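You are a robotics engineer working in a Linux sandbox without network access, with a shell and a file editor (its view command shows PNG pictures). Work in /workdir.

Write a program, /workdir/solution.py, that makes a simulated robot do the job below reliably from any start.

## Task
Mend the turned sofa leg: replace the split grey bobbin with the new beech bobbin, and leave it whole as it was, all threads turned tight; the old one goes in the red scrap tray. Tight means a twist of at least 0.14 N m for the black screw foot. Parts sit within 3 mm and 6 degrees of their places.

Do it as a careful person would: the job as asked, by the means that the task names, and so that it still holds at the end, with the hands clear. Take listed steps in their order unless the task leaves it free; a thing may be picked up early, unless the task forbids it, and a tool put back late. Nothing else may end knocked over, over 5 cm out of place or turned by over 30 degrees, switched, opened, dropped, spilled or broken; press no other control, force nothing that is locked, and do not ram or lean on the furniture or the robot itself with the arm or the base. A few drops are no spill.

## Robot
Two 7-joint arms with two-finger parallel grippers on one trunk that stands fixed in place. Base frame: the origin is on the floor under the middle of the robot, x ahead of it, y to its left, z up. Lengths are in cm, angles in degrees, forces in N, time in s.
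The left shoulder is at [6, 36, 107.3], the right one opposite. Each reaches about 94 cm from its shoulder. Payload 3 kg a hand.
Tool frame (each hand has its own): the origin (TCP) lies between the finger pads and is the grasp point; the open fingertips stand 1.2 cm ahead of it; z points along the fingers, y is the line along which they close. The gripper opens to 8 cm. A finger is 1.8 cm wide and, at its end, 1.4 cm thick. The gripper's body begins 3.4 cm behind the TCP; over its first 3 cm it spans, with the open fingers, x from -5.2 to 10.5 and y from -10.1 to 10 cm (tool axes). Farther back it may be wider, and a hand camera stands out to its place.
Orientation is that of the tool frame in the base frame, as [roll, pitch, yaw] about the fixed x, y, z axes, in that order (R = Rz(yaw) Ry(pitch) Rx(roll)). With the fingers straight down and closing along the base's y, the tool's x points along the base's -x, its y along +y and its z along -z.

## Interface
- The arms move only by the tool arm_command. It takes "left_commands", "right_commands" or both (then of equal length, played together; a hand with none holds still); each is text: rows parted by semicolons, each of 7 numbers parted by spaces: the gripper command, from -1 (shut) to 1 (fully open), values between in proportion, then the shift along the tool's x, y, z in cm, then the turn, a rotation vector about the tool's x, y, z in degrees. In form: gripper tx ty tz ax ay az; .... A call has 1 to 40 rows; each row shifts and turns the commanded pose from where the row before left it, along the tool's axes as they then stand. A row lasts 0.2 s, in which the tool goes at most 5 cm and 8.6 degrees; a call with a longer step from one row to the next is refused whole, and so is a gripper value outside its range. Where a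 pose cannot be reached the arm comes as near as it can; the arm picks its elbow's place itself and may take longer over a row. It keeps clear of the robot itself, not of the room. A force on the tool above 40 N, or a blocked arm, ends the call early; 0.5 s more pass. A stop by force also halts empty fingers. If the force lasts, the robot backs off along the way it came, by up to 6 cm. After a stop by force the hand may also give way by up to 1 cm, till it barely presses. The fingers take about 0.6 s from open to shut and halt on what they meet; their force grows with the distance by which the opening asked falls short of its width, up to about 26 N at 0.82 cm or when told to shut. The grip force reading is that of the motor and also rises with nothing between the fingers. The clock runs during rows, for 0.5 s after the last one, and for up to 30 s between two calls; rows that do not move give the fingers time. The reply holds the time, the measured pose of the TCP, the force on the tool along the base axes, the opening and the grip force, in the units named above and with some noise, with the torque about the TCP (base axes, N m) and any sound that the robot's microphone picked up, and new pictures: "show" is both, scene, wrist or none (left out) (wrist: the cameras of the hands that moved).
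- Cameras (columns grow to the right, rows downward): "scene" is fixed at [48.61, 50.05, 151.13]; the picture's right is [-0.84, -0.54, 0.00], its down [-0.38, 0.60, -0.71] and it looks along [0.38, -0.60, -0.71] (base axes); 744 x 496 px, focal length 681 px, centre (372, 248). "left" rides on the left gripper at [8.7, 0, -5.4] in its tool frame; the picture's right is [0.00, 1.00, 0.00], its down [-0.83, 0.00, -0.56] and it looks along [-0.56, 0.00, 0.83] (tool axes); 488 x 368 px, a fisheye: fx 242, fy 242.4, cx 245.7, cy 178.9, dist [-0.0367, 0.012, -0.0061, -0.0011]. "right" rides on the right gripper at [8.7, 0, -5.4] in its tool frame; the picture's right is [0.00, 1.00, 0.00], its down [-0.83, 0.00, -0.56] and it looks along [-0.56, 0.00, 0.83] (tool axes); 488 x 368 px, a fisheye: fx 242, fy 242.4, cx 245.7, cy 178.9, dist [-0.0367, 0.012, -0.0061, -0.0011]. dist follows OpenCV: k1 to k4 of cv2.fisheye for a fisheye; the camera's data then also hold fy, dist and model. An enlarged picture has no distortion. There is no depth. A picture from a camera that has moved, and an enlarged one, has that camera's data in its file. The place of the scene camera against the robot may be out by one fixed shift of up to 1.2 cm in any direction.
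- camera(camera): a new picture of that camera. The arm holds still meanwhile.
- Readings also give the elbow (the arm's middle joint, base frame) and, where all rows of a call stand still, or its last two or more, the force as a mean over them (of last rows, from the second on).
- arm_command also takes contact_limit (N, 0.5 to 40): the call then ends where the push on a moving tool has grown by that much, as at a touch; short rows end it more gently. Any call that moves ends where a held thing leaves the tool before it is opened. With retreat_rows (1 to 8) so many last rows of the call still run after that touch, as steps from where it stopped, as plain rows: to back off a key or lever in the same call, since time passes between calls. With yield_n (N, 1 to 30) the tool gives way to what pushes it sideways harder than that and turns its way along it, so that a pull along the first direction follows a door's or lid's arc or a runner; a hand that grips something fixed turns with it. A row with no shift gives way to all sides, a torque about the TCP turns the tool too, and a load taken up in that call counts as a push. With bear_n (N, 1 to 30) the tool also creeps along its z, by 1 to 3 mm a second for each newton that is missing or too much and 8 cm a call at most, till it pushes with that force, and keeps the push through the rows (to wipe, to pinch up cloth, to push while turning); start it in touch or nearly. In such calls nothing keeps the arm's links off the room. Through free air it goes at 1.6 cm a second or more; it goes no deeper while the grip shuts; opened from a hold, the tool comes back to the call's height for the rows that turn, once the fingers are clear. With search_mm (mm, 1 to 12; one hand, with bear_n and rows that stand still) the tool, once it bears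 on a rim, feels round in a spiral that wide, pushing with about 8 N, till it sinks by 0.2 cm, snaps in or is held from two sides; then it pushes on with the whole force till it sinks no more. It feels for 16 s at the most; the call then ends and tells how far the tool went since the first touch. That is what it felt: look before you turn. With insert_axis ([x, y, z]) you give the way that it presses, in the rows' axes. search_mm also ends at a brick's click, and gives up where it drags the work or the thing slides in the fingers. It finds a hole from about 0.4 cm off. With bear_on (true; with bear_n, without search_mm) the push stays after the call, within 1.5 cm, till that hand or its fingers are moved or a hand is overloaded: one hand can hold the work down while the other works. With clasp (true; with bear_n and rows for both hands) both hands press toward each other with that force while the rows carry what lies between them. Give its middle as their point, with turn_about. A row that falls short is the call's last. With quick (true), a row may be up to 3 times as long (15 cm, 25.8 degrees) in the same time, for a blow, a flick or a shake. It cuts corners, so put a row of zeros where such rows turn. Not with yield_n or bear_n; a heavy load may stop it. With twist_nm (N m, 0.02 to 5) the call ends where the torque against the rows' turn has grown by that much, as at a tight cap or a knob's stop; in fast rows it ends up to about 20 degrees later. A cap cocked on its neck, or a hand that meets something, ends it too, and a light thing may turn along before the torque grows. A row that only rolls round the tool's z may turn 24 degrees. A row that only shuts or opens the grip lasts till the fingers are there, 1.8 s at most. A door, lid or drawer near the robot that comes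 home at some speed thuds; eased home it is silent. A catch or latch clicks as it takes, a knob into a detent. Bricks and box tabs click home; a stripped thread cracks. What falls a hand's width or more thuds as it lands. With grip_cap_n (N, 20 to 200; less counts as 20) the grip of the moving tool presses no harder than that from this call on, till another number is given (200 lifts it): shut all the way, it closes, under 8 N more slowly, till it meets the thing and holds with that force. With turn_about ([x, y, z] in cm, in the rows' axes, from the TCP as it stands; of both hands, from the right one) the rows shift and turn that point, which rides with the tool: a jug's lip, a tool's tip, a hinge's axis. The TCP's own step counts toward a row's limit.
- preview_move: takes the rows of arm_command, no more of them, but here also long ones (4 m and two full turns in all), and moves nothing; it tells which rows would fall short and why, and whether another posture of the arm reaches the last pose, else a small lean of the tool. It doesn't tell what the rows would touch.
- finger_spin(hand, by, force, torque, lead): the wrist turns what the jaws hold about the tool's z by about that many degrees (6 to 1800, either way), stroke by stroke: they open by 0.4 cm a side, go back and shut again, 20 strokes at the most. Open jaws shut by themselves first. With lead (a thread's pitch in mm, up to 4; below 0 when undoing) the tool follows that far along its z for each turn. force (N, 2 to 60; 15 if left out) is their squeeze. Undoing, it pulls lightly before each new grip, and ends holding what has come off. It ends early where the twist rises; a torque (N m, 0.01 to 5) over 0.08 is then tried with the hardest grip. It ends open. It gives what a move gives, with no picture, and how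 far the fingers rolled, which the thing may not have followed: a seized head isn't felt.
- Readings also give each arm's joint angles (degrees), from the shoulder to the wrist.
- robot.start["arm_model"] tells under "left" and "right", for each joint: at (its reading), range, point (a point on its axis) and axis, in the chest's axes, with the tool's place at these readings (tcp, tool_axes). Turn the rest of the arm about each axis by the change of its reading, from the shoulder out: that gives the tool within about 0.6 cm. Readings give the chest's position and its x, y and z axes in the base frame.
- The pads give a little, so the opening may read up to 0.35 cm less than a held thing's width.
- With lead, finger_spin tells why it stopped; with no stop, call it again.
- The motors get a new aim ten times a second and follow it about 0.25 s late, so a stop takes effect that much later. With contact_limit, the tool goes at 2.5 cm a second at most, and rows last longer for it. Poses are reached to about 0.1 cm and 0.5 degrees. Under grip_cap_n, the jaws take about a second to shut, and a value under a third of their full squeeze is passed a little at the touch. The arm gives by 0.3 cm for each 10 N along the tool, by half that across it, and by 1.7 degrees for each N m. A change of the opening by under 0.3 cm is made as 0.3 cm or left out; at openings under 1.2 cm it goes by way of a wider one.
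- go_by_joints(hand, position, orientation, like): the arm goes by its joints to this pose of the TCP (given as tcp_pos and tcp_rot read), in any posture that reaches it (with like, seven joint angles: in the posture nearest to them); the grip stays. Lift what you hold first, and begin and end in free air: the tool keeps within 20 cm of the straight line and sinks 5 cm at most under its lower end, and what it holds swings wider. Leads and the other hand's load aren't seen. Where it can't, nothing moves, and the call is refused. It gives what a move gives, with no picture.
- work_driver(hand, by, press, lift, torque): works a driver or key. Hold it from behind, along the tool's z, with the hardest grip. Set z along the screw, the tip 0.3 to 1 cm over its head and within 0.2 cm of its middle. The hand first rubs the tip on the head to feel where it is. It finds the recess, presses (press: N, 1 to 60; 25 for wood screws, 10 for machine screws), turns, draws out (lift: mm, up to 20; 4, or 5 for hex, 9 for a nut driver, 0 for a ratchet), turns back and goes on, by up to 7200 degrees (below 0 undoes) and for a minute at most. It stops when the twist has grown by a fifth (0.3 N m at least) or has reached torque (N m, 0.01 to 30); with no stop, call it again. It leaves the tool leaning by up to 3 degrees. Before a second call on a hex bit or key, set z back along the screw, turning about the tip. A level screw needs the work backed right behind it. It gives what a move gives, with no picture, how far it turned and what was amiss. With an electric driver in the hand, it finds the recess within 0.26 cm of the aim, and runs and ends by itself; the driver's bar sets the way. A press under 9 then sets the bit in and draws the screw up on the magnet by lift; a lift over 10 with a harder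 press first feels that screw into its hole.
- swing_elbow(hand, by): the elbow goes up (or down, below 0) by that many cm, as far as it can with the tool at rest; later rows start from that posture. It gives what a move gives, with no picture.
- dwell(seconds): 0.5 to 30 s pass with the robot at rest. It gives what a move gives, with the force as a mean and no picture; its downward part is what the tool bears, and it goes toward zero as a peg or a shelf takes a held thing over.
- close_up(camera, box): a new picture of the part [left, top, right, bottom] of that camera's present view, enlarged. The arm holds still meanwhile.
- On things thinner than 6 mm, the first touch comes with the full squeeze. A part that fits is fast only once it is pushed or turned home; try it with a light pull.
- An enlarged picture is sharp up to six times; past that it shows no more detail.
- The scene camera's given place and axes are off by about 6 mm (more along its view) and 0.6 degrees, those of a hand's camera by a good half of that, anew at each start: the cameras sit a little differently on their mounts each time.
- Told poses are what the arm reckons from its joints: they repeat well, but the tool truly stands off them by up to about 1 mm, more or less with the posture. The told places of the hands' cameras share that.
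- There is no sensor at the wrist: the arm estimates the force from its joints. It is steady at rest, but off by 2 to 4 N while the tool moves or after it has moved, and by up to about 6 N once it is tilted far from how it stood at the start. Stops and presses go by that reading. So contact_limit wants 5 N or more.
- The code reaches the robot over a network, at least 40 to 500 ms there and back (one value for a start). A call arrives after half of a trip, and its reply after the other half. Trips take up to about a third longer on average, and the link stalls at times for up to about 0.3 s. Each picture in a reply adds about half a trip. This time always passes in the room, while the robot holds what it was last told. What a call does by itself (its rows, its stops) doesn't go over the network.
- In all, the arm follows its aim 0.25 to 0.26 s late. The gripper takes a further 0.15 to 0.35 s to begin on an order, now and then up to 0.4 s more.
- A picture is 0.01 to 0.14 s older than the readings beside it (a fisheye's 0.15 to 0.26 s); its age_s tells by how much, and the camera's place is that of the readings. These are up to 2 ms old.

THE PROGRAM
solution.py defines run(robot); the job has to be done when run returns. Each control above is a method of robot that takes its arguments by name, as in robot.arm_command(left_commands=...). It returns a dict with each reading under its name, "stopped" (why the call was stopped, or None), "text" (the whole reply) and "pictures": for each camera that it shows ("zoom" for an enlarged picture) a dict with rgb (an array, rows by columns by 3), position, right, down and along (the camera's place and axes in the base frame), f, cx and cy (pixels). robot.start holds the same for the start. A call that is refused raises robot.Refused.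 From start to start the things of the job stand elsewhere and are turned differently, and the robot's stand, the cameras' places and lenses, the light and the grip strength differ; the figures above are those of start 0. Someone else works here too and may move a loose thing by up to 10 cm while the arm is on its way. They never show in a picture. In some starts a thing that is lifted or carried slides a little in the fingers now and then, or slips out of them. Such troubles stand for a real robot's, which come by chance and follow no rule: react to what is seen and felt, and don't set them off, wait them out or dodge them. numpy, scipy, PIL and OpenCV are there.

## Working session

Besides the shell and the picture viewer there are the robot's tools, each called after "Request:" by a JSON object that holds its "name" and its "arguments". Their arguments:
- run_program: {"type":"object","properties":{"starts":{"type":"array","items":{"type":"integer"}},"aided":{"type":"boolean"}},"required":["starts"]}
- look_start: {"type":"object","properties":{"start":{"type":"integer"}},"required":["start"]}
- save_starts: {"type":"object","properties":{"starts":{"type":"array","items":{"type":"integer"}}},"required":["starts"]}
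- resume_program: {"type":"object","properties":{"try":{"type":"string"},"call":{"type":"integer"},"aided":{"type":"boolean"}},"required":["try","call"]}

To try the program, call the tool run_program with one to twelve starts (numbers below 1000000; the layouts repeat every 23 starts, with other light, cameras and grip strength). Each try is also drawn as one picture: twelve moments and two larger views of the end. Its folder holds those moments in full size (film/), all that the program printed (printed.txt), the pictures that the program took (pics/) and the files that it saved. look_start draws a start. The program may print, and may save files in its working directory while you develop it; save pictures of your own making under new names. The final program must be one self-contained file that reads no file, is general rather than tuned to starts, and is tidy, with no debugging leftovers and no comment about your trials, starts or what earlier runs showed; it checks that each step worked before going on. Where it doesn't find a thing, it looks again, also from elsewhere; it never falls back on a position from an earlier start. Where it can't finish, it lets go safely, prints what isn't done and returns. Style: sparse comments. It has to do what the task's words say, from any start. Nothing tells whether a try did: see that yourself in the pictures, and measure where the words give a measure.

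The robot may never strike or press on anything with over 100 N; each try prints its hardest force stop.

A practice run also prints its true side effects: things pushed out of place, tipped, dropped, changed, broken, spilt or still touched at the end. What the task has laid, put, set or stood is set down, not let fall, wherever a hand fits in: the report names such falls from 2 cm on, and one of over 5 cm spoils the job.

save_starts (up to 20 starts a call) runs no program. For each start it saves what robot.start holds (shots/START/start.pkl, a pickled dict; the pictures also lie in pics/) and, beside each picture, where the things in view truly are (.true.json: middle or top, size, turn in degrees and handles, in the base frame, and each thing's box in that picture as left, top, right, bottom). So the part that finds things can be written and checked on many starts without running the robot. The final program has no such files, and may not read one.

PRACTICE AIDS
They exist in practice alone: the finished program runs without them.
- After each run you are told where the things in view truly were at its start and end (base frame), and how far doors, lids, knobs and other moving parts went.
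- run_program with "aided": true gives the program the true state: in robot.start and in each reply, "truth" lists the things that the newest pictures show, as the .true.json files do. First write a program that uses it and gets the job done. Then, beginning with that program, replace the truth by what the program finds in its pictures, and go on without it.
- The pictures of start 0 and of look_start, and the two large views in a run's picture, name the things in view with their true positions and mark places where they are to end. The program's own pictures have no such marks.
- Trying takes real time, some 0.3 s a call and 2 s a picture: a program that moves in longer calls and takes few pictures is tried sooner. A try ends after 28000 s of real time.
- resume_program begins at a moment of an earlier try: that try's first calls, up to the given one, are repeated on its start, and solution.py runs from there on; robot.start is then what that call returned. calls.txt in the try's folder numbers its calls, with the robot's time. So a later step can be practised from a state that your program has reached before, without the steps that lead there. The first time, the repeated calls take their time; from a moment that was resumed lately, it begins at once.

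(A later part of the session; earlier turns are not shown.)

```bash
cd /workdir && cat src/d_bench.py src/e_find.py
```

```text
# ---------------------------------------------------------------- the hand and what it must keep clear of

FINGER_BOXES = np.array([[-0.9, 0.9, 0, 1.45, -0.6, 1.2], [-1.0, 1.0, 0.3, 2.1, -1.4, -0.6],
                         [-1.05, 1.05, 0.3, 2.65, -3.4, -1.4]]).reshape(-1, 3, 2)
BODY_BOXES = np.array([[-1.95, 1.95, -10.2, 10.2, -10.5, -3.4], [-2.5, 2.5, -8, 8, -10.5, -6],
                       [-3.15, 3.15, -4, 4, -11, -8.5], [-2.6, 2.6, -10.5, 10.5, -15, -10],
                       [-5.2, -2, -2, 2, -8.4, -4.5], [-4.4, 4.4, -3, 3, -25, -10.8], [-3, 3, -4.4, 4.4, -25, -10.8],
                       [7.7, 11.5, -1.3, 1.3, -8.5, -5], [2, 8, -0.6, 0.6, -10.2, -7.6]]).reshape(-1, 3, 2)


def box_skins(boxes, spacing):
    skins = []
    for box in boxes:
        points = grid(*(np.linspace(a, b, int((b - a) / spacing) + 2) for a, b in box))
        skins.append(points[np.isclose(points[..., None], box).any((1, 2))])
    return np.vstack(skins)


FINGER_SKIN, BODY_SKIN = box_skins(FINGER_BOXES, 0.7), box_skins(BODY_BOXES, 1.0)


def finger_boxes(opening):
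    one = FINGER_BOXES + np.array([0, opening / 2, 0])[:, None]
    return np.vstack([one, np.sort(one * np.array([1, -1, 1])[:, None])])


@dataclass(eq=False)
class Pose:
    """The camera's side of the hand faces the azimuth; the fingers lean that way by tilt, and sideways by roll."""
    tcp: np.ndarray
    az: float
    tilt: float = 0.0
    roll: float = 0.0

    @cached_property
    def axes(self):
        ahead = heading(self.az)
        left = np.cross(UP, ahead)
        return turn(ahead, self.roll) @ turn(left, -self.tilt) @ np.c_[ahead, -left, -UP]

    def moved(self, shift):
        return replace(self, tcp=self.tcp + shift)

    def toward(self, other, part):
        mine, theirs = (np.r_[p.tcp, p.az, p.tilt, p.roll] for p in (self, other))
        mix = mine + part * (theirs - mine)
        return Pose(mix[:3], *mix[3:])

    def steps_to(self, other, stride):
        swing = np.linalg.norm([other.az - self.az, other.tilt - self.tilt]) + abs(other.roll - self.roll)
        count = int(np.ceil(max(np.linalg.norm(other.tcp - self.tcp) / stride, swing / 8, 1e-6)))
        return [self.toward(other, (k + 1) / count) for k in range(count)]

    def fingers(self, opening):
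        one = FINGER_SKIN + [0, opening / 2, 0]
        return self.tcp + np.vstack([one, one * [1, -1, 1]]) @ self.axes.T

    def body(self):
        return self.tcp + BODY_SKIN @ self.axes.T

    def hand(self, opening):
        return np.vstack([self.fingers(opening), self.body()])


def block(centre, top, half=(0, 0), yaw=0.0, radius=0.0):
    return [centre[0], centre[1], np.radians(yaw), half[0], half[1], radius, top]


def part_block(part, centre, axis):
    flat = abs(axis[2]) > 0.95
    radius = part.radius if flat else np.linalg.norm(part.profile, axis=1).max()
    return block(centre, centre[2] + part.rest_height(-axis), radius=radius)


def gaps(points, blocks):
    """Level distance from each point to each block."""
    dx, dy = points[:, :1] - blocks[:, 0], points[:, 1:2] - blocks[:, 1]
    cos, sin = np.cos(blocks[:, 2]), np.sin(blocks[:, 2])
    u, v = abs(dx * cos + dy * sin) - blocks[:, 3], abs(dy * cos - dx * sin) - blocks[:, 4]
    return np.hypot(np.maximum(u, 0), np.maximum(v, 0)) + np.minimum(np.maximum(u, v), 0) - blocks[:, 5]


def clearance(points, blocks):
    points = points[points[:, 2] < blocks[:, 6].max() + 3]
    return float(np.maximum(gaps(points, blocks), points[:, 2:] - blocks[:, 6]).min(initial=3))


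def lift_needed(points, blocks, margin):
    tops = np.where(gaps(points, blocks) < margin, blocks[:, 6], TABLE).max(1, initial=TRAY_RIM)
    return float((tops + margin - points[:, 2]).max())


class Bench:
    """What is known of the table. Its edges, the leaflet and the sample book lie fixed about the bolted leg."""

    def __init__(self, parts):
        self.parts = parts
        self.leg, self.tray, self.tray_yaw = None, None, 0.0

    def inside(self, points):
        """How far points lie inside the free table top."""
        x, y = np.moveaxis((points - self.leg)[..., :2], -1, 0)
        return np.min([x + 24.5, 12.5 - x, y + 22, 24.5 - y], 0)

    def floor(self, point):
        if self.tray is not None and abs((point - self.tray) @ turn(UP, self.tray_yaw))[:2].max() < TRAY_HALF:
            return TRAY_FLOOR
        aside = abs(point - self.leg)[:2]
        return STACK_BASE if (aside < PLINTH_HALF).all() else PLATE_TOP if (aside < PLATE_HALF).all() else TABLE

    def stack_up(self, parts):
        height = STACK_BASE
        for part in parts:
            part.centre = at_height(self.leg, height + part.height / 2 + 0.1 * (not part.bored))
            height += part.height

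    def stack_top(self):
        return STACK_BASE + sum(p.height for p in self.parts if p.where == "leg")

    def blocks(self, without=()):
        leg = self.leg
        rows = [block(leg, PLATE_TOP + 0.3, PLATE_HALF), block(leg, STACK_BASE, PLINTH_HALF),
                block(leg, ROD_TOP, radius=ROD_RADIUS),
                block(leg + [0, 44.5, 0], 75.0, (25, 20)), block(leg + [0, 53, 0], 79.0, (25, 20))]
        rows += [block(leg + [32 + 1.07 * k, 0, 0], TABLE + 1.5 * (k + 1), (20, 70)) for k in range(9)]
        rows.append(block(leg + [41.7, 0, 0], 90, (20, 70)))
        if self.tray is not None:
            rows += [block(self.tray + (TRAY_HALF - 0.15) * heading(yaw), TRAY_RIM, (0.15, TRAY_HALF), yaw)
                     for yaw in self.tray_yaw + np.arange(0, 360, 90)]
        rows += [part_block(p, p.centre, p.axis) for p in self.parts
                 if p.where in ("leg", "table", "tray") and p.centre is not None and p not in without]
        return np.array(rows)

    def leg_boxes(self):
        """The rod and what is on it, as boxes that block the view."""
        sizes = [(ROD_RADIUS, STACK_BASE, ROD_TOP)] + [
            (p.radius, p.centre[2] - p.height / 2, p.centre[2] + p.height / 2) for p in self.parts if p.where == "leg"]
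        return np.array([[[-r, r], [-r, r], [low, high]] for r, low, high in sizes])


# ---------------------------------------------------------------- finding things

SIDEWAYS = [heading(a) for a in range(0, 360, 15)]
ON_TABLE = [0.3, 0.3, 0.1, 1, 1, 3]


def plan_view(view, centre, radius, height, cell=0.2):
    """The picture laid onto a level plane: the cells' places, their colours, and which are in sight."""
    ticks = np.arange(-radius, radius, cell)
    places = (at_height(centre, height) + grid(ticks, ticks)).reshape(len(ticks), -1, 3)
    pixels = view.project(places)
    return places, view.sample(cv2.blur(view.rgb, (3, 3)), pixels), view.sees(pixels)


def table_colour(view):
    rgb = view.rgb[::4, ::4][view.open[::4, ::4] > 0] + 1
    warmth, redness = np.log(rgb[:, 0] / rgb[:, 2]), np.log(rgb[:, 0] / rgb[:, 1])
    wood = (warmth > 0.2) & (warmth < 1.1) & (redness < 0.55) & (rgb[:, 1] > 30)
    return np.median(rgb[wood] if wood.sum() > 50 else rgb, 0)


def blobs(places, mask, bridge):
    """The patches of a mask on a plan view, largest first: centre, yaw of the short side, sides, area."""
    cell = places[1, 0, 0] - places[0, 0, 0]
    mask = cv2.morphologyEx(mask.astype(np.uint8), cv2.MORPH_OPEN, np.ones((3, 3)))
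    count, labels = cv2.connectedComponents(cv2.dilate(mask, np.ones((bridge, bridge))))
    found = []
    for label in range(1, count):
        points = places[(labels == label) & (mask > 0)]
        centre, sides, yaw = cv2.minAreaRect(points[:, :2].astype(np.float32))
        found.append((np.r_[centre, 0], yaw + 90 * (sides[0] > sides[1]), sorted(sides), len(points) * cell ** 2))
    return sorted(found, key=lambda blob: -blob[3])


def square_edges(half_x, half_y, count):
    corners = np.array([[1, 1, 0], [-1, 1, 0], [-1, -1, 0], [1, -1, 0]]) * [half_x, half_y, 0]
    after = np.roll(corners, -1, 0)
    return segments(np.stack([corners + 0.1 * (after - corners), after - 0.1 * (after - corners)], 1), count)


def best_shift(view, edges, place, axes, shifts):
    scores = edge_scores(view, *edges(view, place, axes), shifts)[0]
    return scores.max(), place + shifts[scores.argmax()]


def level_shifts(view, place, radius):
    ticks = np.arange(-radius, radius, 1.3 / view.pixels_per_cm(place))
    return grid(ticks, ticks)


def fit_oblong(view, edges, centre, yaw, radius):
    shifts = level_shifts(view, centre, radius)
    tries = [(*best_shift(view, edges, centre, turn(UP, a), shifts), a) for a in yaw + np.arange(-9, 10, 3)]
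    _, centre, yaw = max(tries, key=lambda t: t[0])
    centre, axes, share = fit_edges(view, edges, centre, turn(UP, yaw), [0.5, 0.5, 0.05, 0, 0, 3])
    return centre, np.degrees(np.arctan2(axes[1, 0], axes[0, 0])), share


def find_plate(view, centre, radius):
    """The middle of the blue base plate, whose two ends show beside the leg, or None."""
    places, rgb, seen = plan_view(view, centre, radius, PLATE_TOP)
    tint = (rgb + 1) / table_colour(view)
    blue = cv2.blur((seen & (tint[..., 2] > 2.0 * tint[..., 0])).astype(np.float32), (15, 33))
    both = np.minimum(np.roll(blue, 21, 1), np.roll(blue, -21, 1)) * (np.hypot(places[..., 0], places[..., 1]) < 87)
    guess = places.reshape(-1, 3)[both.argmax()]
    middle, _, share = fit_oblong(view, rigid(*square_edges(*PLATE_HALF, 16)), guess, 0.0, 2.0)
    return at_height(middle, 0) if both.max() > 0.2 and share > 0.45 else None


def find_tray(view, bench, centre, radius):
    """The red tray: its middle and yaw, or None."""
    places, rgb, seen = plan_view(view, centre, radius, TRAY_RIM - 0.5)
    tint = (rgb + 1) / table_colour(view)
    red = seen & (tint[..., 0] > 1.7 * tint[..., 1]) & (bench.inside(places) > -2)
    for middle, yaw, sides, area in blobs(places, red, 5)[:1]:
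        if area > 35 and sides[1] > 8.5:
            edges = rigid(*map(np.vstack, zip(*(square_edges(h, h, 16) for h in (TRAY_HALF, TRAY_HALF - 0.3)))))
            middle, yaw, share = fit_oblong(view, edges, at_height(middle, TRAY_RIM), yaw, 2.5)
            inner = abs((places - middle) @ turn(UP, yaw))[..., :2].max(-1) < TRAY_HALF + 1.3
            if share > 0.35 and (red & inner).sum() > 0.85 * red.sum():
                return at_height(middle, 0), yaw
    return None


def colour_mismatch(view, part, place, axes):
    """How unlike the part's colour the picture is inside its outline; 1 is as far as light and shade take it."""
    rim = part.silhouette(view, place, axes, 24)[0]
    pixels = view.project(np.vstack([place + k * (rim - place) for k in (0.6, 0.72, 0.84)]))
    seen = view.sees(pixels)
    if seen.mean() < 0.4:
        return np.inf
    off = np.log((np.median(view.sample(view.rgb, pixels[seen]), 0) + 1) / table_colour(view) / part.colour)
    return float(np.hypot(np.linalg.norm(off - off.mean()) / 0.3, off.mean() / 0.6))


@dataclass
class Sighting:
    centre: np.ndarray
    axis: np.ndarray
    share: float
    mismatch: float

    @property
    def merit(self):
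        return self.share - 0.15 * self.mismatch


def judge(view, part, place, axis, spread):
    place, axes, share = fit_edges(view, part.edges, place, axes_along(axis), spread)
    return Sighting(place, axes[:, 2], share, colour_mismatch(view, part, place, axes))


def convincing(sightings, share=0.6):
    good = [s for s in sightings if s.share > share and s.mismatch < 1]
    return max(good, key=lambda s: s.merit, default=None)


def sight_near(view, part, centre, axes_to_try, radius, spread):
    """The part within a small radius of where it is thought to be, or None."""
    shifts = level_shifts(view, centre, radius)
    floor = centre[2] - part.rest_height(part.axis)
    starts = [(*best_shift(view, part.edges, at_height(centre, floor + part.rest_height(a)), axes_along(a), shifts), a)
              for a in axes_to_try]
    starts.sort(key=lambda s: -s[0])
    return convincing([judge(view, part, place, axis, spread) for _, place, axis in starts[:4]])


def sight_anywhere(view, part, bench, centre, radius, axes_to_try):
    """The part lying anywhere on the table within the radius, or None."""
    busy = sum(np.linalg.norm(s, axis=-1) ** 2 for s in view.slopes) > 0.025 ** 2
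    window = int(2.3 * part.radius * view.pixels_per_cm(at_height(centre, TABLE)))
    busy = cv2.boxFilter(busy * view.open, -1, (window, window), normalize=False) / window
    others = np.array([part_block(p, p.centre, p.axis) for p in bench.parts if p is not part
                       and p.where in ("table", "tray") and p.centre is not None] + [block(bench.leg, 0, radius=1)])
    ticks, starts = np.arange(-radius + 3, radius, 6.0), []
    for tile in at_height(centre, TABLE + 1) + grid(ticks, ticks):
        shifts = level_shifts(view, tile, 3)
        shifts = shifts[(view.sample(busy, view.project(tile + shifts)) > 3) & (bench.inside(tile + shifts) > -3)
                        & (gaps(tile + shifts, others).min(1) > 0.3)]
        for axis in axes_to_try if len(shifts) else ():
            place = at_height(tile, TABLE + part.rest_height(axis))
            points, tangents = part.edges(view, place, axes_along(axis))
            scores = edge_scores(view, points[::2], tangents[::2], shifts)[0]
            starts.append((scores.max(), place + shifts[scores.argmax()], axis))
    starts.sort(key=lambda s: -s[0])
    return convincing([judge(view, part, place, axis, [0.3, 0.3, 0.2, 2, 2, 4]) for _, place, axis in starts[:40]])


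def sight_in_hand(view, part, offset, axis):
    """The held part, allowing that it has slid or swung between the pads, or None."""
    place, tool = view.tcp + view.tool @ offset, view.tool
    shifts = grid(np.arange(-1, 1.01, 0.04), [0], np.arange(-1, 1.01, 0.08)) @ np.c_[
        view.axes[1], tool[:, 1], view.axes[2]].T
    starts = []
    for swing in range(-24, 25, 4):
        leaning = turn(tool[:, 1], swing) @ tool @ axis
        starts.append((*best_shift(view, part.edges, place, axes_along(leaning), shifts), leaning))
    starts.sort(key=lambda s: -s[0])
    found = [judge(view, part, place, leaning, [0.3, 0.3, 0.3, 3, 3, 3]) for _, place, leaning in starts[:4]]
    return max((s for s in found if s.share > 0.55), key=lambda s: s.share, default=None)


def find_rod_tip(view, guess, radius):
    edges = rigid(*map(np.vstack, zip(circle(ROD_RADIUS - 0.08, 0, 32), circle(ROD_RADIUS, -0.08, 32))))
    tip = at_height(guess, ROD_TOP)
    tip = best_shift(view, edges, tip, np.eye(3), level_shifts(view, tip, radius))[1]
    tip, _, share = fit_edges(view, edges, tip, np.eye(3), [0.2, 0.2, 0, 0, 0, 0], (2, 2))
    return at_height(tip, 0) if share > 0.5 else None
```

```bash
cd /workdir && cat src/f_arm.py src/g_plan.py
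```

```text
# ---------------------------------------------------------------- one arm

class Arm:
    REACH, WRIST_BACK, WRIST_ASIDE, UPPER_ARM, FOREARM = 71.9, 20.7, 8.8, 32.66, 39.28

    def __init__(self, robot, side):
        self.robot, self.side, self.sign = robot, side, 1 if side == "left" else -1
        self.shoulder = np.array([6.0, 36.0 * self.sign, 107.3])
        self.lens = robot.start["pictures"][side]
        self.mount, self.calibrated = NOMINAL_MOUNT, False
        self.held, self.grip, self.offset, self.held_axis, self.ready = None, None, None, None, False
        self.rod = None
        self.read(robot.start)
        self.opening = min(self.width, 8.0)
        self.adopt_reading()
        self.home = Pose(np.array([44.0, 38.0 * self.sign, 106.0]), 0.0)

    def read(self, reply):
        def reading(name):
            return np.array(reply[f"{self.side}_{name}"], float)

        self.tcp, self.width, self.joints = reading("tcp_pos"), float(reading("grip_width")), reading("joint angles")
        self.axes = Rotation.from_euler("xyz", reading("tcp_rot"), degrees=True).as_matrix()
        self.stopped = reply.get("stopped")

    def adopt_reading(self):
        """Takes the measured pose as the commanded one."""
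        x, y, z = self.axes.T
        az = np.degrees(np.arctan2(*np.cross(y, z)[1::-1]))
        middle = self.outward(self.tcp) + self.sign * (180 + self.joints[6])
        az += 360 * round((middle - az) / 360)
        self.pose = Pose(self.tcp, az, np.degrees(np.arcsin(z @ heading(az))), -np.degrees(np.arcsin(y[2])))
        self.aim = (self.tcp, self.axes)

    def outward(self, point):
        return float(np.degrees(np.arctan2(*(point - self.shoulder)[1::-1])))

    def slack(self, pose):
        """How far a pose is from the limits of the arm's stretch, wrist bend and wrist roll, in cm or the like."""
        axes = pose.axes
        v = (pose.tcp - self.shoulder) @ axes - [0, 0, self.WRIST_BACK]
        aside = np.hypot(v[0], v[1]) - self.WRIST_ASIDE
        span = np.hypot(aside, v[2])
        cosine = (span ** 2 + self.FOREARM ** 2 - self.UPPER_ARM ** 2) / (2 * span * self.FOREARM)
        bend = np.degrees(np.arctan2(aside, v[2]) - np.arccos(min(cosine, 1))) - 12.1
        roll = self.sign * np.degrees(np.arctan2(v[1], v[0]))
        roll += 360 * round((self.sign * (pose.az - self.outward(pose.tcp)) - roll) / 360)
        return min(self.REACH - span, (bend + 33) / 4, (roll + 29) / 6, (299 - roll) / 6)

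    def send(self, rows, **options):
        for first in range(0, len(rows), 40):
            text = "; ".join(" ".join(f"{v:.4f}" for v in row) for row in rows[first:first + 40])
            self.read(self.robot.arm_command(**{f"{self.side}_commands": text}, **options))
            if self.stopped:
                self.adopt_reading()
                break
        stopped = self.stopped
        if self.held and stopped and "left the tool" in stopped:
            self.jaws(0)
        if self.held and self.width < 0.5:
            part, self.held = self.held, None
            part.where, part.centre = "lost", self.tcp
            raise Trouble(f"the {part.name} slipped out of the fingers")
        return not stopped

    def row(self, shift=(0, 0, 0), spin=(0, 0, 0)):
        return [np.clip(self.opening / 4 - 1, -1, 1), *shift, *spin]

    def rows_through(self, poses, stride):
        rows = []
        for goal in poses:
            for pose in self.pose.steps_to(goal, stride):
                (tcp, axes), new_axes = self.aim, pose.axes
                spin = Rotation.from_matrix(axes.T @ new_axes).as_rotvec(degrees=True)
                count = int(np.linalg.norm(spin) / 8.5) + 1
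                for k in range(count):
                    turned = axes @ turn(spin, k / count)
                    rows.append(self.row((pose.tcp - tcp) @ turned / count, spin / count))
                self.aim = (pose.tcp, new_axes)
            self.pose = goal
        return rows

    def go(self, *poses, stride=3.0, rest=0, **options):
        """Moves through the poses; False if the move was stopped."""
        return self.send(self.rows_through(poses, stride) + [self.row()] * rest, **options)

    def must_go(self, *poses, **options):
        if not self.go(*poses, **options) or np.linalg.norm(self.tcp - poses[-1].tcp) > 1.0:
            self.adopt_reading()
            raise Trouble(f"the {self.side} arm did not get where it should")

    def settle(self, pose, tolerance=0.05):
        """Brings the measured place onto the pose; later moves keep that correction."""
        for _ in range(4):
            if np.linalg.norm((pose.tcp - self.tcp) * [1, 1, 0.5]) < tolerance:
                break
            self.aim = (self.tcp, self.aim[1])
            self.must_go(pose, rest=1)
        self.pose, self.aim = replace(self.pose, tcp=pose.tcp), (pose.tcp, self.aim[1])

    def straighten(self):
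        """Goes home by the joints, into the usual posture."""
        angles = Rotation.from_matrix(self.home.axes).as_euler("xyz", degrees=True)
        self.read(self.robot.go_by_joints(hand=self.side, position=self.home.tcp.tolist(), orientation=angles.tolist(),
                                          like=[0, -20, 0, 140, 0, 60, -180]))
        self.adopt_reading()

    def lower(self, height, stride=0.5, limit=6):
        """Goes straight down until a touch; returns how far above the height it stopped."""
        for _ in range(3):
            before = self.tcp[2]
            if self.go(self.pose.moved((height - self.tcp[2]) * UP), stride=stride, contact_limit=limit):
                return 0.0
            if before - self.tcp[2] < 0.25 or self.tcp[2] - height < 0.3:
                break
            self.go(self.pose.moved(0.1 * UP), rest=1)
        return max(self.tcp[2] - height, 0.0)

    def jaw_row(self, opening):
        self.opening = opening
        return [self.row()]

    def jaws(self, opening):
        self.send(self.jaw_row(opening))

    def take(self, part, grip):
        self.held, self.grip, self.ready, part.where = part, grip, True, "hand"
        self.offset, self.held_axis = (part.centre - grip.tcp) @ grip.axes, part.axis @ grip.axes

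    def release(self, opening):
        part, self.held = self.held, None
        part.where, part.centre, part.axis = "lost", self.tcp + self.axes @ self.offset, self.axes @ self.held_axis
        self.jaws(opening)

    def spin(self, **options):
        self.read(self.robot.finger_spin(hand=self.side, **options))
        self.opening = self.width
        self.adopt_reading()

    def twist_rows(self, degrees):
        """Rows that turn an upright hand anticlockwise as seen from above."""
        count = int(abs(degrees) / 23.9) + 1
        self.pose = replace(self.pose, az=self.pose.az + degrees)
        self.aim = (self.aim[0], self.aim[1] @ turn(UP, -degrees))
        return [self.row(spin=(0, 0, -degrees / count))] * count

    def load_points(self, pose):
        if not self.held:
            return np.zeros((0, 3))
        skin = np.vstack([self.held.skin[::3], self.held.skin[::5] * [0.3, 0.3, 1]])
        return pose.tcp + (self.offset + skin @ axes_along(self.held_axis).T) @ pose.axes.T

    def look(self, centre, radius, hide_hand=True):
        """An enlarged picture of a ball of space."""
        local = (centre - self.tcp - self.axes @ self.mount[0]) @ (self.mount[1] @ self.axes.T).T
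        aside = np.hypot(*local[:2]) + 1e-9
        middle = [self.lens["cx"], self.lens["cy"]] + self.lens["f"] * np.arctan2(aside, local[2]) * local[:2] / aside
        half = self.lens["f"] * np.arctan2(radius, np.linalg.norm(local))
        size = np.array(self.lens["rgb"].shape[1::-1])
        middle = np.clip(middle, 20, size - 20)
        box = np.r_[np.maximum(middle - half, 0), np.minimum(middle + half, size)].round().astype(int).tolist()
        view = View(self.robot.close_up(camera=self.side, box=box)["pictures"]["zoom"], self.tcp, self.mount)
        if hide_hand:
            view.hide(np.vstack([finger_boxes(self.width), BODY_BOXES[:1]]), view.tcp, view.tool)
        return view


# ---------------------------------------------------------------- choosing poses

RING_TILT, TIP_GAP, ENOUGH_ROOM, LEAST_ROOM = 40.0, 0.2, 1.2, 0.3


def opening_for(part):
    return 2 * part.radius + 1.3


def grip_pose(part, centre, az, tilt, roll=0.0, back=0.0):
    """The open hand about a resting part, its fingertips just over what the part rests on."""
    pose = Pose(centre - (back + 0.1 * np.sign(tilt)) * heading(az), az, tilt, roll)
    across = pose.axes[:, 1]
    upward = UP - across[2] * across
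    rise = centre[2] - part.rest_height(part.axis) + TIP_GAP - pose.fingers(opening_for(part))[:, 2].min()
    return pose.moved(rise * upward / upward[2])


def best_pose(options, opening, blocks, least=LEAST_ROOM):
    """Of (cost, arm, pose) options the one with most room for its cost, as (arm, pose), or None."""
    best, best_score = None, -np.inf
    for cost, arm, pose in sorted(options, key=lambda option: option[0]):
        if ENOUGH_ROOM - cost <= best_score:
            break
        room = min(ENOUGH_ROOM, arm.slack(pose), arm.slack(pose.moved(5 * UP)))
        for points in (lambda: pose.fingers(opening), pose.body):
            if room >= max(least, best_score + cost):
                room = min(room, clearance(points(), blocks))
        if room >= least and room - cost > best_score:
            best, best_score = (arm, pose), room - cost
    return best


def swings(arm, point, upright):
    """Azimuths for the hand at a point, each with a cost."""
    span = range(-20, 290, 10) if upright else range(-24, 67, 6)
    return [(0.004 * abs(swing), arm.outward(point) + arm.sign * swing) for swing in span]


def working_grips(arms, part, centre):
    """Grips from which a part can go straight onto the rod."""
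    return [(cost + 0.4 * rank, arm, grip_pose(part, centre, az, RING_TILT * part.bored))
            for rank, arm in enumerate(arms) for cost, az in swings(arm, centre, not part.bored)]


def set_down_poses(arm, centre, leans=(0,)):
    """Poses that bring the held part to a place as it stood when it was gripped."""
    options = []
    for cost, az in swings(arm, centre, abs(arm.grip.tilt) < 20):
        for lean in leans:
            pose = replace(arm.grip, az=az, tilt=arm.grip.tilt + lean)
            options.append((cost + 0.08 * abs(lean), arm, replace(pose, tcp=centre - pose.axes @ arm.offset)))
    return options


def free_spots(bench, part):
    """Places on the table for a part, best first: near the leg, but well off other things and the table's edges."""
    spots = bench.leg + grid(np.arange(-22, 11, 1.5), np.arange(-19, 23, 1.5), [TABLE + part.height / 2])
    blocks = bench.blocks(without=[part])
    if bench.tray is not None:
        blocks = np.vstack([blocks, block(bench.tray, TRAY_RIM, (TRAY_HALF, TRAY_HALF), bench.tray_yaw)])
    gap, inside = gaps(spots, blocks).min(1) - part.radius, bench.inside(spots) - part.radius
    cost = 0.1 * np.linalg.norm((spots - bench.leg)[:, :2], axis=1) + np.maximum(4 - gap, 0) + np.maximum(6 - inside, 0)
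    return [spots[k] for k in np.argsort(cost) if gap[k] > 1.2 and inside[k] > 2]


def route(arm, goal):
    """Poses from where the hand is to the goal; wide turns are made on the spot, not while the hand tilts."""
    start = arm.pose
    outward = [replace(p, az=arm.outward(p.tcp), roll=0.0) for p in (start, goal)]
    choices = [[[turned]] if abs(turned.az - end.az) > 70 and abs(goal.tilt - start.tilt) > 10 else [[], [turned]]
               for turned, end in zip(outward, (start, goal))]
    routes = []
    for first, last in product(*choices):
        stops = [start, *first, *last, goal]
        routes.append([start] + [p for a, b in zip(stops, stops[1:]) for p in a.steps_to(b, 2.5)])
    return max(routes, key=lambda poses: min(0.3, *map(arm.slack, poses)))


def viewpoint(arm, eye):
    """A pose that looks down from a point, or from as near to it as the arm can."""
    az = arm.outward(eye)
    poses = [Pose(eye + shift * heading(az), az, tilt)
             for shift in (0, -3, 3, -6, 6, -10, 10, -15) for tilt in (34, 42, 25, 15, 0)]
    return max((p.moved(-p.axes @ arm.mount[0]) for p in poses), key=lambda p: min(arm.slack(p), 1.5))
```

```bash
cd /workdir && cat src/h_job.py; cat devhook.py; cat dev.py
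```

```text
# ---------------------------------------------------------------- the job

STROKE, THREAD_PITCH, TIGHT_TORQUE = 290.0, 0.125, 0.3
HOVER, STAND_OFF = 4.2, 3.3


class Job:
    def __init__(self, robot):
        self.robot = robot
        self.right, self.left = Arm(robot, "right"), Arm(robot, "left")
        self.arm = self.right
        self.new, self.stack = leg_parts()
        self.old, self.foot = self.stack[0], self.stack[-1]
        self.bench = Bench([self.new, *self.stack])
        self.free_foot, self.strokes = None, 0

    def steps(self):
        return [("find the leg, the tray and the new bobbin", self.survey),
                *((f"take off the {p.name}", partial(self.bring, p, "table")) for p in self.stack[:0:-1]),
                ("put the split bobbin into the tray", partial(self.bring, self.old, "tray")),
                *((f"put on the {p.name}", partial(self.bring, p, "leg")) for p in [self.new, *self.stack[1:]]),
                ("turn the foot tight", self.tighten)]

    def bring(self, part, goal):
        for _ in range(6):
            if part.where == "lost":
                self.search(part)
            elif part.where == goal:
                return
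            elif part.where == "leg":
                self.unscrew() if part is self.foot else self.lift_off(part)
            elif part.where != "hand":
                self.pick_up(part, goal)
            elif goal == "tray":
                self.scrap(part)
            elif goal == "leg" and self.arm.ready:
                self.screw_on() if part is self.foot else self.thread(part)
            else:
                self.park(part)
        if part.where != goal:
            raise Trouble(f"the {part.name} is not yet where it belongs")

    # moving about and looking

    def travel(self, goal, rest=0):
        """Goes over all that is in the way, to the goal or to a safe height above it."""
        arm, blocks = self.arm, self.bench.blocks()
        if abs(arm.joints[4]) > 80:
            arm.go(replace(arm.pose, tcp=at_height(arm.tcp, 102)))
            arm.straighten()
        arm.aim = (arm.tcp, arm.axes)
        poses = route(arm, goal)
        width = arm.width if arm.held else max(arm.width, arm.opening)
        heights = np.array([p.tcp[2] + max(lift_needed(np.vstack([p.hand(width), arm.load_points(p)]), blocks, 1.5), 0)
                            for p in poses])
        heights = np.max([heights, np.r_[heights[1:], 0], np.r_[0, heights[:-1]]], 0)
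        heights = np.minimum(np.maximum.accumulate(heights), np.maximum.accumulate(heights[::-1])[::-1])
        path = [replace(p, tcp=at_height(p.tcp, z)) for p, z in zip(poses, heights)]
        if heights[0] > arm.pose.tcp[2] + 1.5:
            arm.must_go(path[0])
        arm.must_go(*path, rest=rest)

    def go_to(self, goal, rest=0):
        self.travel(goal)
        self.arm.must_go(goal, rest=rest)

    def use(self, arm):
        if arm is not self.arm:
            self.travel(self.arm.home)
            self.arm = arm
        if not arm.calibrated:
            self.calibrate()

    def look(self, centre, radius):
        view = self.arm.look(centre, radius)
        view.hide(self.bench.leg_boxes(), self.bench.leg, np.eye(3))
        return view

    def look_down(self, point, height, radius):
        self.travel(viewpoint(self.arm, at_height(point, height)), rest=2)
        return self.look(at_height(point, TABLE + 1), radius)

    def leg_pose(self, part, centre):
        arm = self.arm
        blocks = self.bench.blocks([p for p in self.bench.parts if p.where == "leg"])
        found = best_pose(working_grips([arm], part, centre), opening_for(part), blocks[gaps(centre[None], blocks)[0] > 0])
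        return found[1] if found else grip_pose(part, centre, arm.outward(centre), RING_TILT)

    def calibrate(self):
        arm = self.arm
        for opening, tilt in ((3.5, 40), (3.0, 44), (4.0, 36), (3.5, 30)):
            arm.opening, arm.mount = opening, NOMINAL_MOUNT
            self.travel(Pose(at_height(self.bench.leg, 91.5), arm.outward(self.bench.leg), tilt), rest=2)
            mount, share = camera_mount(arm.look(arm.tcp, 4.2, hide_hand=False), arm.width)
            if share > 0.6:
                arm.mount, arm.calibrated, arm.rod = mount, True, self.bench.leg
                return
        raise Trouble(f"the {arm.side} camera does not show the fingers")

    def survey(self):
        bench, arm = self.bench, self.right
        self.left.must_go(self.left.home)
        arm.must_go(Pose(np.array([54.0, -18.0, 103.0]), 10.0))
        for spot in ([70, -3, 0], [70, -13, 0], [70, 8, 0], [76, -3, 0]):
            arm.must_go(viewpoint(arm, at_height(spot, 108) - [4, 0, 0]), rest=2)
            view = arm.look(at_height(spot, TABLE), 24)
            bench.leg = find_plate(view, spot, 24)
            if bench.leg is not None:
                break
        else:
            raise Trouble("the leg is not in sight")
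        bench.stack_up(self.stack)
        bench.tray, bench.tray_yaw = find_tray(view, bench, spot, 26) or (None, 0.0)
        self.use(arm)
        self.measure_leg()
        if bench.tray is None:
            self.locate_tray()
        seen = sight_anywhere(view, self.new, bench, spot, 24, [UP])
        if not (seen and self.confirm(self.new, seen)):
            self.search(self.new)

    def measure_leg(self):
        arm, bench, foot = self.arm, self.bench, self.foot
        for attempt in range(4):
            self.go_to(Pose(at_height(bench.leg, 88.5 + attempt), arm.outward(bench.leg) - 8 * attempt, RING_TILT), 2)
            seen = sight_near(arm.look(foot.centre, 4.5), foot, foot.centre, [UP], 2.2, [0.3, 0.3, 0.1, 0, 0, 0])
            if seen:
                bench.leg = arm.rod = at_height(seen.centre, 0)
                bench.stack_up(self.stack)
                if attempt:
                    return
        raise Trouble("the foot is not in sight on the leg")

    def sweep(self, first):
        """Places to look from, nearest first."""
        spots = self.bench.leg + grid([-16, -6, 5], [-15, -5, 5, 15])
        return sorted(spots, key=lambda spot: apart(spot, first))

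    def locate_tray(self):
        bench = self.bench
        last = bench.leg if bench.tray is None else bench.tray
        for spot in [last, *self.sweep(last)]:
            view = self.look_down(spot - 4 * heading(self.arm.outward(spot)), 102, 18)
            found = find_tray(view, bench, spot, 18)
            if found:
                bench.tray, bench.tray_yaw = found
                return view
        raise Trouble("the tray is not in sight")

    def search(self, part):
        """Looks for a part all over the table."""
        bench, arm = self.bench, self.arm
        last = bench.leg if part.centre is None else part.centre
        for stances in ([UP], [UP, -UP, *SIDEWAYS]):
            for spot in [last, *self.sweep(last)]:
                seen = sight_anywhere(self.look_down(spot, 102, 15), part, bench, spot, 15, stances)
                if seen and self.confirm(part, seen):
                    return
        raise Trouble(f"the {part.name} is nowhere to be seen")

    def confirm(self, part, seen):
        part.centre, part.axis = seen.centre, seen.axis
        view = self.look_down(seen.centre, 94, 6)
        return self.note(part, sight_near(view, part, seen.centre, [seen.axis], 1.5, ON_TABLE))

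    def note(self, part, seen):
        """Takes a sighting of a loose part as its place."""
        part.where = "lost"
        if seen:
            floor = self.bench.floor(seen.centre)
            part.axis = UP * np.sign(seen.axis[2]) if abs(seen.axis[2]) > 0.9 else seen.axis
            part.centre = at_height(seen.centre, floor + part.rest_height(part.axis))
            part.where = "tray" if floor == TRAY_FLOOR else "table"
        return seen is not None

    # taking and leaving

    def grasp(self, part, pose, lift):
        arm = self.arm
        if arm.lower(pose.tcp[2]) < 0.35:
            arm.settle(pose, 0.08)
            arm.jaws(0)
            if abs(arm.width - 2 * part.radius + 0.2) < 0.45:
                arm.take(part, pose)
                arm.must_go(pose.moved(lift * UP), stride=1.5)
                return
            arm.jaws(opening_for(part))
        arm.must_go(pose.moved(HOVER * UP))
        raise Trouble(f"the fingers missed the {part.name}")

    def lift_off(self, part):
        arm = self.arm
        pose = self.leg_pose(part, at_height(arm.rod, part.centre[2])).moved(0.4 * UP * (part is self.old))
        arm.opening = opening_for(part)
        self.travel(pose)
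        self.grasp(part, pose, ROD_TOP + 1.5 - (part.centre[2] - part.height / 2))

    def plan_grip(self, part, goal):
        arms = [self.right, self.left] if part.bored else [self.right]
        blocks = self.bench.blocks(without=[part])
        found = best_pose(working_grips(arms, part, part.centre), opening_for(part), blocks)
        if found is None:
            raise Trouble(f"the {part.name} is out of reach")
        return (*found, True)

    def pick_up(self, part, goal):
        for _ in range(4):
            arm, pose, ready = self.plan_grip(part, goal)
            self.use(arm)
            arm.opening = opening_for(part)
            self.go_to(pose.moved(HOVER * UP), rest=2)
            before = part.centre
            if not self.note(part, sight_near(self.look(before, 5), part, before, [part.axis], 2.0, ON_TABLE)):
                return
            if apart(before, part.centre) < 0.6:
                pose = pose.moved(part.centre - before)
                arm.must_go(pose.moved(HOVER * UP - UP))
                self.grasp(part, pose, HOVER)
                arm.ready = ready
                return

    def reserved_space(self, part):
        """Where the hand has yet to go for the new bobbin and the tray."""
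        points = [grip_pose(self.old, at_height(self.bench.leg, STACK_BASE + 1.25), self.right.outward(self.bench.leg),
                            RING_TILT).hand(6.3)]
        for other in self.bench.parts:
            if other is not part and other.where == "table":
                with suppress(Trouble):
                    points.append(self.plan_grip(other, "leg")[1].hand(opening_for(other)))
        if self.old.where != "tray":
            points.append(grip_pose(self.old, at_height(self.bench.tray, TRAY_FLOOR + 1.25),
                                    self.right.outward(self.bench.tray), RING_TILT).hand(6.3))
        return np.vstack(points)

    def set_down(self, part, pose, opening):
        """Lowers the held part till it rests, lets go and rises; returns how much too high it came to rest."""
        arm = self.arm
        self.travel(pose)
        high = arm.lower(pose.tcp[2])
        if high < 1.2:
            arm.release(opening)
        arm.must_go(pose.moved(HOVER * UP), rest=2)
        return high

    def park(self, part):
        arm, bench = self.arm, self.bench
        blocks, reserved = bench.blocks(), self.reserved_space(part)
        for margin in (1.0, -np.inf):
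            for spot in free_spots(bench, part):
                if clearance(reserved, np.array([part_block(part, spot, UP)])) > margin:
                    found = best_pose([o for o in set_down_poses(arm, spot) if o[2].tilt < 1 or o[0] < 0.1],
                                      opening_for(part), blocks, 0.9 if margin > 0 else LEAST_ROOM)
                    if found:
                        self.set_down(part, found[1], opening_for(part))
                        if arm.held:
                            raise Trouble("something is in the way on the table")
                        self.note(part, sight_near(self.look(spot, 5), part, spot, [UP], 1.5, ON_TABLE))
                        return
        raise Trouble(f"there is no room for the {part.name}")

    def scrap(self, part):
        arm, bench = self.arm, self.bench
        self.locate_tray()
        opening, middle = arm.width + 0.7, at_height(bench.tray, TRAY_FLOOR + part.height / 2)
        options = [(cost + np.abs(shift) @ [0.1, 0.1, 2.0], arm, pose)
                   for shift in grid([-0.8, 0, 0.8], [-0.8, 0, 0.8], [0, 0.3, 0.6, 1.0])
                   for cost, _, pose in set_down_poses(arm, middle + turn(UP, bench.tray_yaw) @ shift, (0, -5, -10))]
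        found = best_pose(options, opening, bench.blocks(), 0.1)
        if found is None:
            raise Trouble("the tray is out of reach")
        self.set_down(part, found[1], opening)
        if not arm.held:
            centre = part.centre
            self.note(part, sight_near(self.locate_tray(), part, centre, [UP], 2.5, ON_TABLE))

    # the rod

    def over_rod(self, part, az, tilt, back, height):
        """The pose that holds the mouth of the part's bore at a height over the rod's tip."""
        arm = self.arm
        pose = Pose(at_height(arm.rod, ROD_TOP + height) - back * heading(az), az, tilt)
        return pose.moved(-pose.axes @ (arm.offset - part.height / 2 * arm.held_axis))

    def check_hold(self, part, view):
        arm = self.arm
        seen = sight_in_hand(view, part, arm.offset, arm.held_axis)
        if seen is None or angle_between(seen.axis, UP) > 4.5:
            arm.ready = False
            raise Trouble(f"the {part.name} has shifted in the fingers")
        return (seen.centre - view.tcp) @ view.tool

    def thread(self, part):
        arm, bench = self.arm, self.bench
        seat = at_height(arm.rod, bench.stack_top() + part.height / 2)
        az = self.leg_pose(part, seat).az
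        self.go_to(self.over_rod(part, az, RING_TILT, STAND_OFF, 0.7), rest=2)
        view = arm.look(at_height(arm.rod, ROD_TOP + 1) - 2.4 * heading(az), 4.6)
        tip = find_rod_tip(view, arm.rod, 0.7)
        arm.offset = self.check_hold(part, view)
        if tip is None:
            arm.ready = False
            raise Trouble("the rod's tip is not in sight")
        arm.rod = tip
        above = self.over_rod(part, az, RING_TILT, 0, 0.5)
        arm.must_go(above, stride=2, rest=1)
        arm.settle(above, 0.04)
        stuck = arm.lower(above.tcp[2] - 1.4, stride=0.2, limit=5) > 0.15
        arm.go(arm.pose, rest=1)
        try:
            if stuck or np.linalg.norm(self.check_hold(part, arm.look(arm.tcp, 4)) - arm.offset) > 0.35:
                raise Trouble(f"the {part.name} missed the rod")
            goal = seat[2] - (above.axes @ arm.offset)[2]
            if arm.lower(max(goal, seat[2] - part.height / 2 + 1.6)) > 0.6:
                raise Trouble(f"the {part.name} jammed on the rod")
        except Trouble:
            arm.go(above.moved(UP), stride=1)
            raise
        arm.release(opening_for(part))
        part.where, part.centre, part.axis = "leg", at_height(arm.rod, seat[2]), UP
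        arm.must_go(replace(above, tcp=at_height(above.tcp, ROD_TOP + 3)), rest=2)
        if not sight_near(arm.look(part.centre, 4), part, part.centre, [UP], 0.4, [0.2, 0.2, 0.2, 0, 0, 0]):
            part.where = "lost"

    # the foot

    def foot_pose(self, swing):
        arm = self.arm
        return grip_pose(self.foot, at_height(arm.rod, self.foot.centre[2]), arm.outward(arm.rod) + 10 + swing, 0)

    def comes_free(self):
        """Pulls lightly; a foot that is on its thread stays down."""
        arm, start = self.arm, self.arm.pose
        before = arm.tcp[2]
        arm.go(start.moved(0.35 * UP), rest=2)
        rise = arm.tcp[2] - before
        if rise < 0.18:
            arm.go(start)
        return rise >= 0.18

    def unscrew(self):
        arm, foot = self.right, self.foot
        self.use(arm)
        arm.opening = opening_for(foot)
        self.travel(self.foot_pose(-STROKE))
        if arm.lower(self.foot_pose(-STROKE).tcp[2]) > 0.35:
            raise Trouble("the fingers did not get round the foot")
        for _ in range(16):
            arm.settle(self.foot_pose(-STROKE), 0.08)
            arm.jaws(0)
            if abs(arm.width - 2 * foot.radius + 0.1) > 0.4:
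                arm.jaws(opening_for(foot))
                raise Trouble("the fingers missed the foot")
            grip = arm.pose
            turned = arm.send(arm.twist_rows(STROKE))
            if turned and self.comes_free():
                break
            self.strokes += 1
            foot.centre = foot.centre + THREAD_PITCH * STROKE / 360 * UP
            arm.send(arm.jaw_row(opening_for(foot)) + arm.twist_rows(grip.az - arm.pose.az))
        else:
            raise Trouble("the foot does not come off")
        arm.take(foot, self.foot_pose(0))
        arm.must_go(arm.pose.moved(2 * UP), stride=1, rest=2)

    def screw_on(self):
        arm, foot = self.arm, self.foot
        az = self.foot_pose(0).az
        self.go_to(self.over_rod(foot, az, 0, 0, 2.0), rest=2)
        arm.offset = self.check_hold(foot, arm.look(arm.tcp - UP, 4))
        above = self.over_rod(foot, az, 0, 0, 0.5)
        arm.must_go(above, rest=1)
        arm.settle(above, 0.04)
        arm.lower(above.tcp[2] - 1.2, stride=0.2, limit=5)
        arm.go(arm.pose.moved(-0.1 * UP))
        arm.send(arm.twist_rows(-STROKE))
        if self.comes_free():
            arm.must_go(arm.pose.moved(2 * UP), stride=1)
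            arm.ready = False
            raise Trouble("the foot did not catch its thread")
        centre = arm.tcp + arm.axes @ arm.offset
        arm.release(opening_for(foot))
        foot.where, foot.centre, foot.axis = "leg", at_height(arm.rod, centre[2]), UP

    def tighten(self):
        arm, foot = self.arm, self.foot
        while self.strokes > 1:
            self.strokes -= 1
            arm.send(arm.jaw_row(opening_for(foot)) + arm.twist_rows(self.foot_pose(0).az - arm.pose.az))
            arm.settle(self.foot_pose(0), 0.08)
            arm.send(arm.jaw_row(2 * foot.radius - 0.45) + arm.twist_rows(-STROKE))
            foot.centre = foot.centre - THREAD_PITCH * STROKE / 360 * UP
        arm.send(arm.jaw_row(opening_for(foot)) + arm.twist_rows(self.foot_pose(-60).az - arm.pose.az))
        arm.settle(self.foot_pose(-60), 0.08)
        for _ in range(5):
            arm.spin(by=720, lead=10 * THREAD_PITCH, force=20, torque=TIGHT_TORQUE)
            if arm.stopped and "twist" in arm.stopped:
                return
        raise Trouble("the foot does not get tight")

    def finish(self):
        """Puts down what is held and takes the hand away."""
        with suppress(Trouble, self.robot.Refused):
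            if self.arm.held:
                self.park(self.arm.held)
        with suppress(Trouble, self.robot.Refused):
            self.travel(self.arm.home) if self.bench.leg is not None else None


def run(robot):
    job = Job(robot)
    steps = job.steps()
    troubles = 0
    while steps and troubles < 8:
        try:
            steps[0][1]()
            steps.pop(0)
            troubles = 0
        except (Trouble, robot.Refused) as trouble:
            print(f"While trying to {steps[0][0]}: {trouble}")
            troubles += 1
    job.finish()
    print("Not done: " + "; ".join(name for name, _ in steps) if steps else "The leg is mended.")


# ---- development hooks
import pickle as _pk, time as _tm, traceback as _tb
np.set_printoptions(precision=2, suppress=True, linewidth=200)
_S = dict(n=0, truth={}, clock=0.0, job=None)
_NAMES = {'new bobbin': 'new beech', 'split bobbin': 'split', 'collar': 'collar', 'baluster': 'baluster', 'bead': 'bead', 'ferrule': 'ferrule', 'foot': 'foot'}
_LOG = open('dev.txt', 'w'); _JL = open('joints.txt', 'w')
def _p(*a): print('%6.1f' % _S['clock'], *a, file=_LOG, flush=True)
def _true(part):
    for k, t in _S['truth'].items():
        if _NAMES[part.name] in k: return np.array(t['centre']), t.get('tilt')
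class _Robot:
    def __init__(s, r): s._r = r; s.start = r.start; s.Refused = r.Refused; s.calls = 0
    def __getattr__(s, name):
        def call(**k):
            r = getattr(s._r, name)(**k); s.calls += 1
            _S['clock'] = r.get('clock', _S['clock'])
            if name == 'close_up':
                _S['truth'] = {t['name']: t for t in r.get('truth', [])}; _S['pic'] = r['pictures']['zoom']
            a = _S['job'].arm; sd = a.side
            if name != 'close_up': print(s.calls, '%.1f' % _S['clock'], name[:5], sd[0], np.array(r[sd + '_tcp_pos']), 'err', np.array(r[sd + '_tcp_pos']) - a.pose.tcp, 'az%.0f t%.0f' % (a.pose.az, a.pose.tilt), np.round(r[sd + '_joint angles']).astype(int), np.round(r[sd + '_elbow']).astype(int), np.round(r[sd + '_wrist_force']).astype(int), r[sd + '_grip_width'], file=_JL, flush=True)
            if r.get('stopped'): _p('   call', s.calls, name, 'stopped:', r['stopped'][:50], r.get(_S['job'].arm.side + '_tcp_pos'))
            for l in r['text'].split('\n'):
                if 'sound' in l or 'heard' in l: _p('   call', s.calls, l[:100])
            return r
        return call
_look = Arm.look
def _look2(self, centre, radius, hide_hand=True):
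    v = _look(self, centre, radius, hide_hand); _S['n'] += 1; j = _S['job']
    who = [f.name for f in _tb.extract_stack() if hasattr(Job, f.name)]
    _pk.dump(dict(pic=_S['pic'], tcp=self.tcp, mount=self.mount, width=self.width, truth=_S['truth'], who=who, centre=centre, radius=radius, side=self.side,
                  held=self.held and (self.held.name, self.offset, self.held_axis), leg=j.bench.leg, leg_yaw=0, tray=j.bench.tray, tray_yaw=j.bench.tray_yaw,
                  parts=[(p.name, p.where, p.centre, p.axis) for p in j.bench.parts]), open('v%03d.pkl' % _S['n'], 'wb'))
    _p('  view', _S['n'], '/'.join(who), 'call', j.robot.calls)
    return v
Arm.look = _look2
def _wrap_sight(name):
    f = globals()[name]
    def g(view, part, *a, **k):
        t0 = _tm.process_time(); s = f(view, part, *a, **k); t = _true(part)
        _p('   ', name, part.name, 'None' if s is None else '%s ax%s share %.2f mis %.2f' % (s.centre, s.axis, s.share, s.mismatch),
           '' if t is None else ('err %s' % (s.centre - t[0]) if s else 'true %s' % t[0]), '' if t is None else 'tilt %s' % t[1], '%.1fs' % (_tm.process_time() - t0))
        return s
    globals()[name] = g
for _n in ('sight_near', 'sight_anywhere', 'sight_in_hand'): _wrap_sight(_n)
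def _wrap_fn(name):
    f = globals()[name]
    def g(*a, **k):
        r = f(*a, **k); _p('   ', name, r if name != 'camera_mount' else (r[0][0], round(r[1], 2))); return r
    globals()[name] = g
for _n in ('find_plate', 'find_tray', 'find_rod_tip', 'camera_mount'): _wrap_fn(_n)
def _wrap_job(name):
    f = getattr(Job, name)
    def g(self, *a, **k):
        _p(name, *[getattr(x, 'name', None) or ('%s az%.0f t%.0f r%.0f' % (x.tcp, x.az, x.tilt, x.roll) if isinstance(x, Pose) else '') for x in a], self.arm.side, 'call', self.robot.calls)
        try: r = f(self, *a, **k)
        except Trouble as e: _p('TROUBLE in', name, e); raise
        if name in ('comes_free', 'set_down', 'grasp'): _p('   ->', r, 'w', self.arm.width, self.arm.tcp)
        return r
    setattr(Job, name, g)
for _n in ('survey', 'search', 'unscrew', 'lift_off', 'pick_up', 'scrap', 'screw_on', 'thread', 'park', 'tighten', 'finish', 'grasp', 'set_down', 'comes_free'): _wrap_job(_n)
_init = Job.__init__
def _init2(self, robot): _S['job'] = self; _init(self, robot)
Job.__init__ = _init2
_run = run
def run(robot):
    _run(_Robot(robot)); print('clock', _S['clock'])
import pickle,glob,json,time
exec(''.join(open(f).read() for f in sorted(glob.glob('/workdir/src/[a-h]_*.py'))))
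def draw(view,sets,scale=1):
    im=cv2.resize(view.rgb.astype(np.uint8),None,fx=scale,fy=scale,interpolation=cv2.INTER_CUBIC)
    for k,P in enumerate(sets):
        for u in view.project(P): cv2.circle(im,tuple(np.round((u+.5)*scale-.5).astype(int).tolist()),1,[(0,255,0),(255,0,255),(0,255,255)][k%3],-1)
    return im
def sheet(ims,cols,path='/workdir/my/a.png'):
    h,w=ims[0].shape[:2]; M=np.zeros((h*-(-len(ims)//cols),w*cols,3),np.uint8)
    for i,im in enumerate(ims): M[i//cols*h:i//cols*h+im.shape[0],i%cols*w:i%cols*w+im.shape[1]]=im
    cv2.imwrite(path,M[...,::-1])
np.set_printoptions(precision=2,suppress=True,linewidth=170)
def loadv(path, hide=True):
    d=pickle.load(open(path,'rb')); v=View(d['pic'],d['tcp'],d['mount'])
    new,stack=leg_parts(); b=Bench([new,*stack]); b.leg,b.leg_yaw,b.tray,b.tray_yaw=d['leg'],d['leg_yaw'],d['tray'],d['tray_yaw']
    for p,(n,w,c,a) in zip(b.parts,d['parts']): p.where,p.centre,p.axis=w,c,a
    if hide and 'calibrate' not in d['who']: v.hide(np.vstack([finger_boxes(d['width']),BODY_BOXES[:1]]),v.tcp,v.tool)
    if hide and d['who'][-1]=='look': v.hide(b.leg_boxes(),b.leg,np.eye(3))
    return d,v,b
def shaded(v):
    return (v.rgb*(0.6+0.4*v.open[...,None])+(1-v.open[...,None])*[0,40,0]).astype(np.uint8)
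NAMES = {'new bobbin': 'new beech', 'split bobbin': 'split', 'collar': 'collar', 'baluster': 'baluster', 'bead': 'bead', 'ferrule': 'ferrule', 'foot': 'foot'}
def true_of(d,part):
    for k,t in d['truth'].items():
        if NAMES[part.name] in k: return np.array(t['centre']),t['tilt']
def index(pat='runs/017_*'):
    out=[]
    for r in sorted(glob.glob(pat)):
        for l in open(r+'/dev.txt'):
            w=l.split()
            if len(w)>3 and w[1]=='view': out.append((r+'/v%03d.pkl'%int(w[2]),w[3]))
    return out
def crop(v,c,sets,h=100,scale=2):
    im=draw(v,sets,scale); u=(v.project(c)*scale).astype(int)
    return np.pad(im,((h,h),(h,h),(0,0)))[max(u[1],0):max(u[1],0)+2*h,max(u[0],0):max(u[0],0)+2*h]
```

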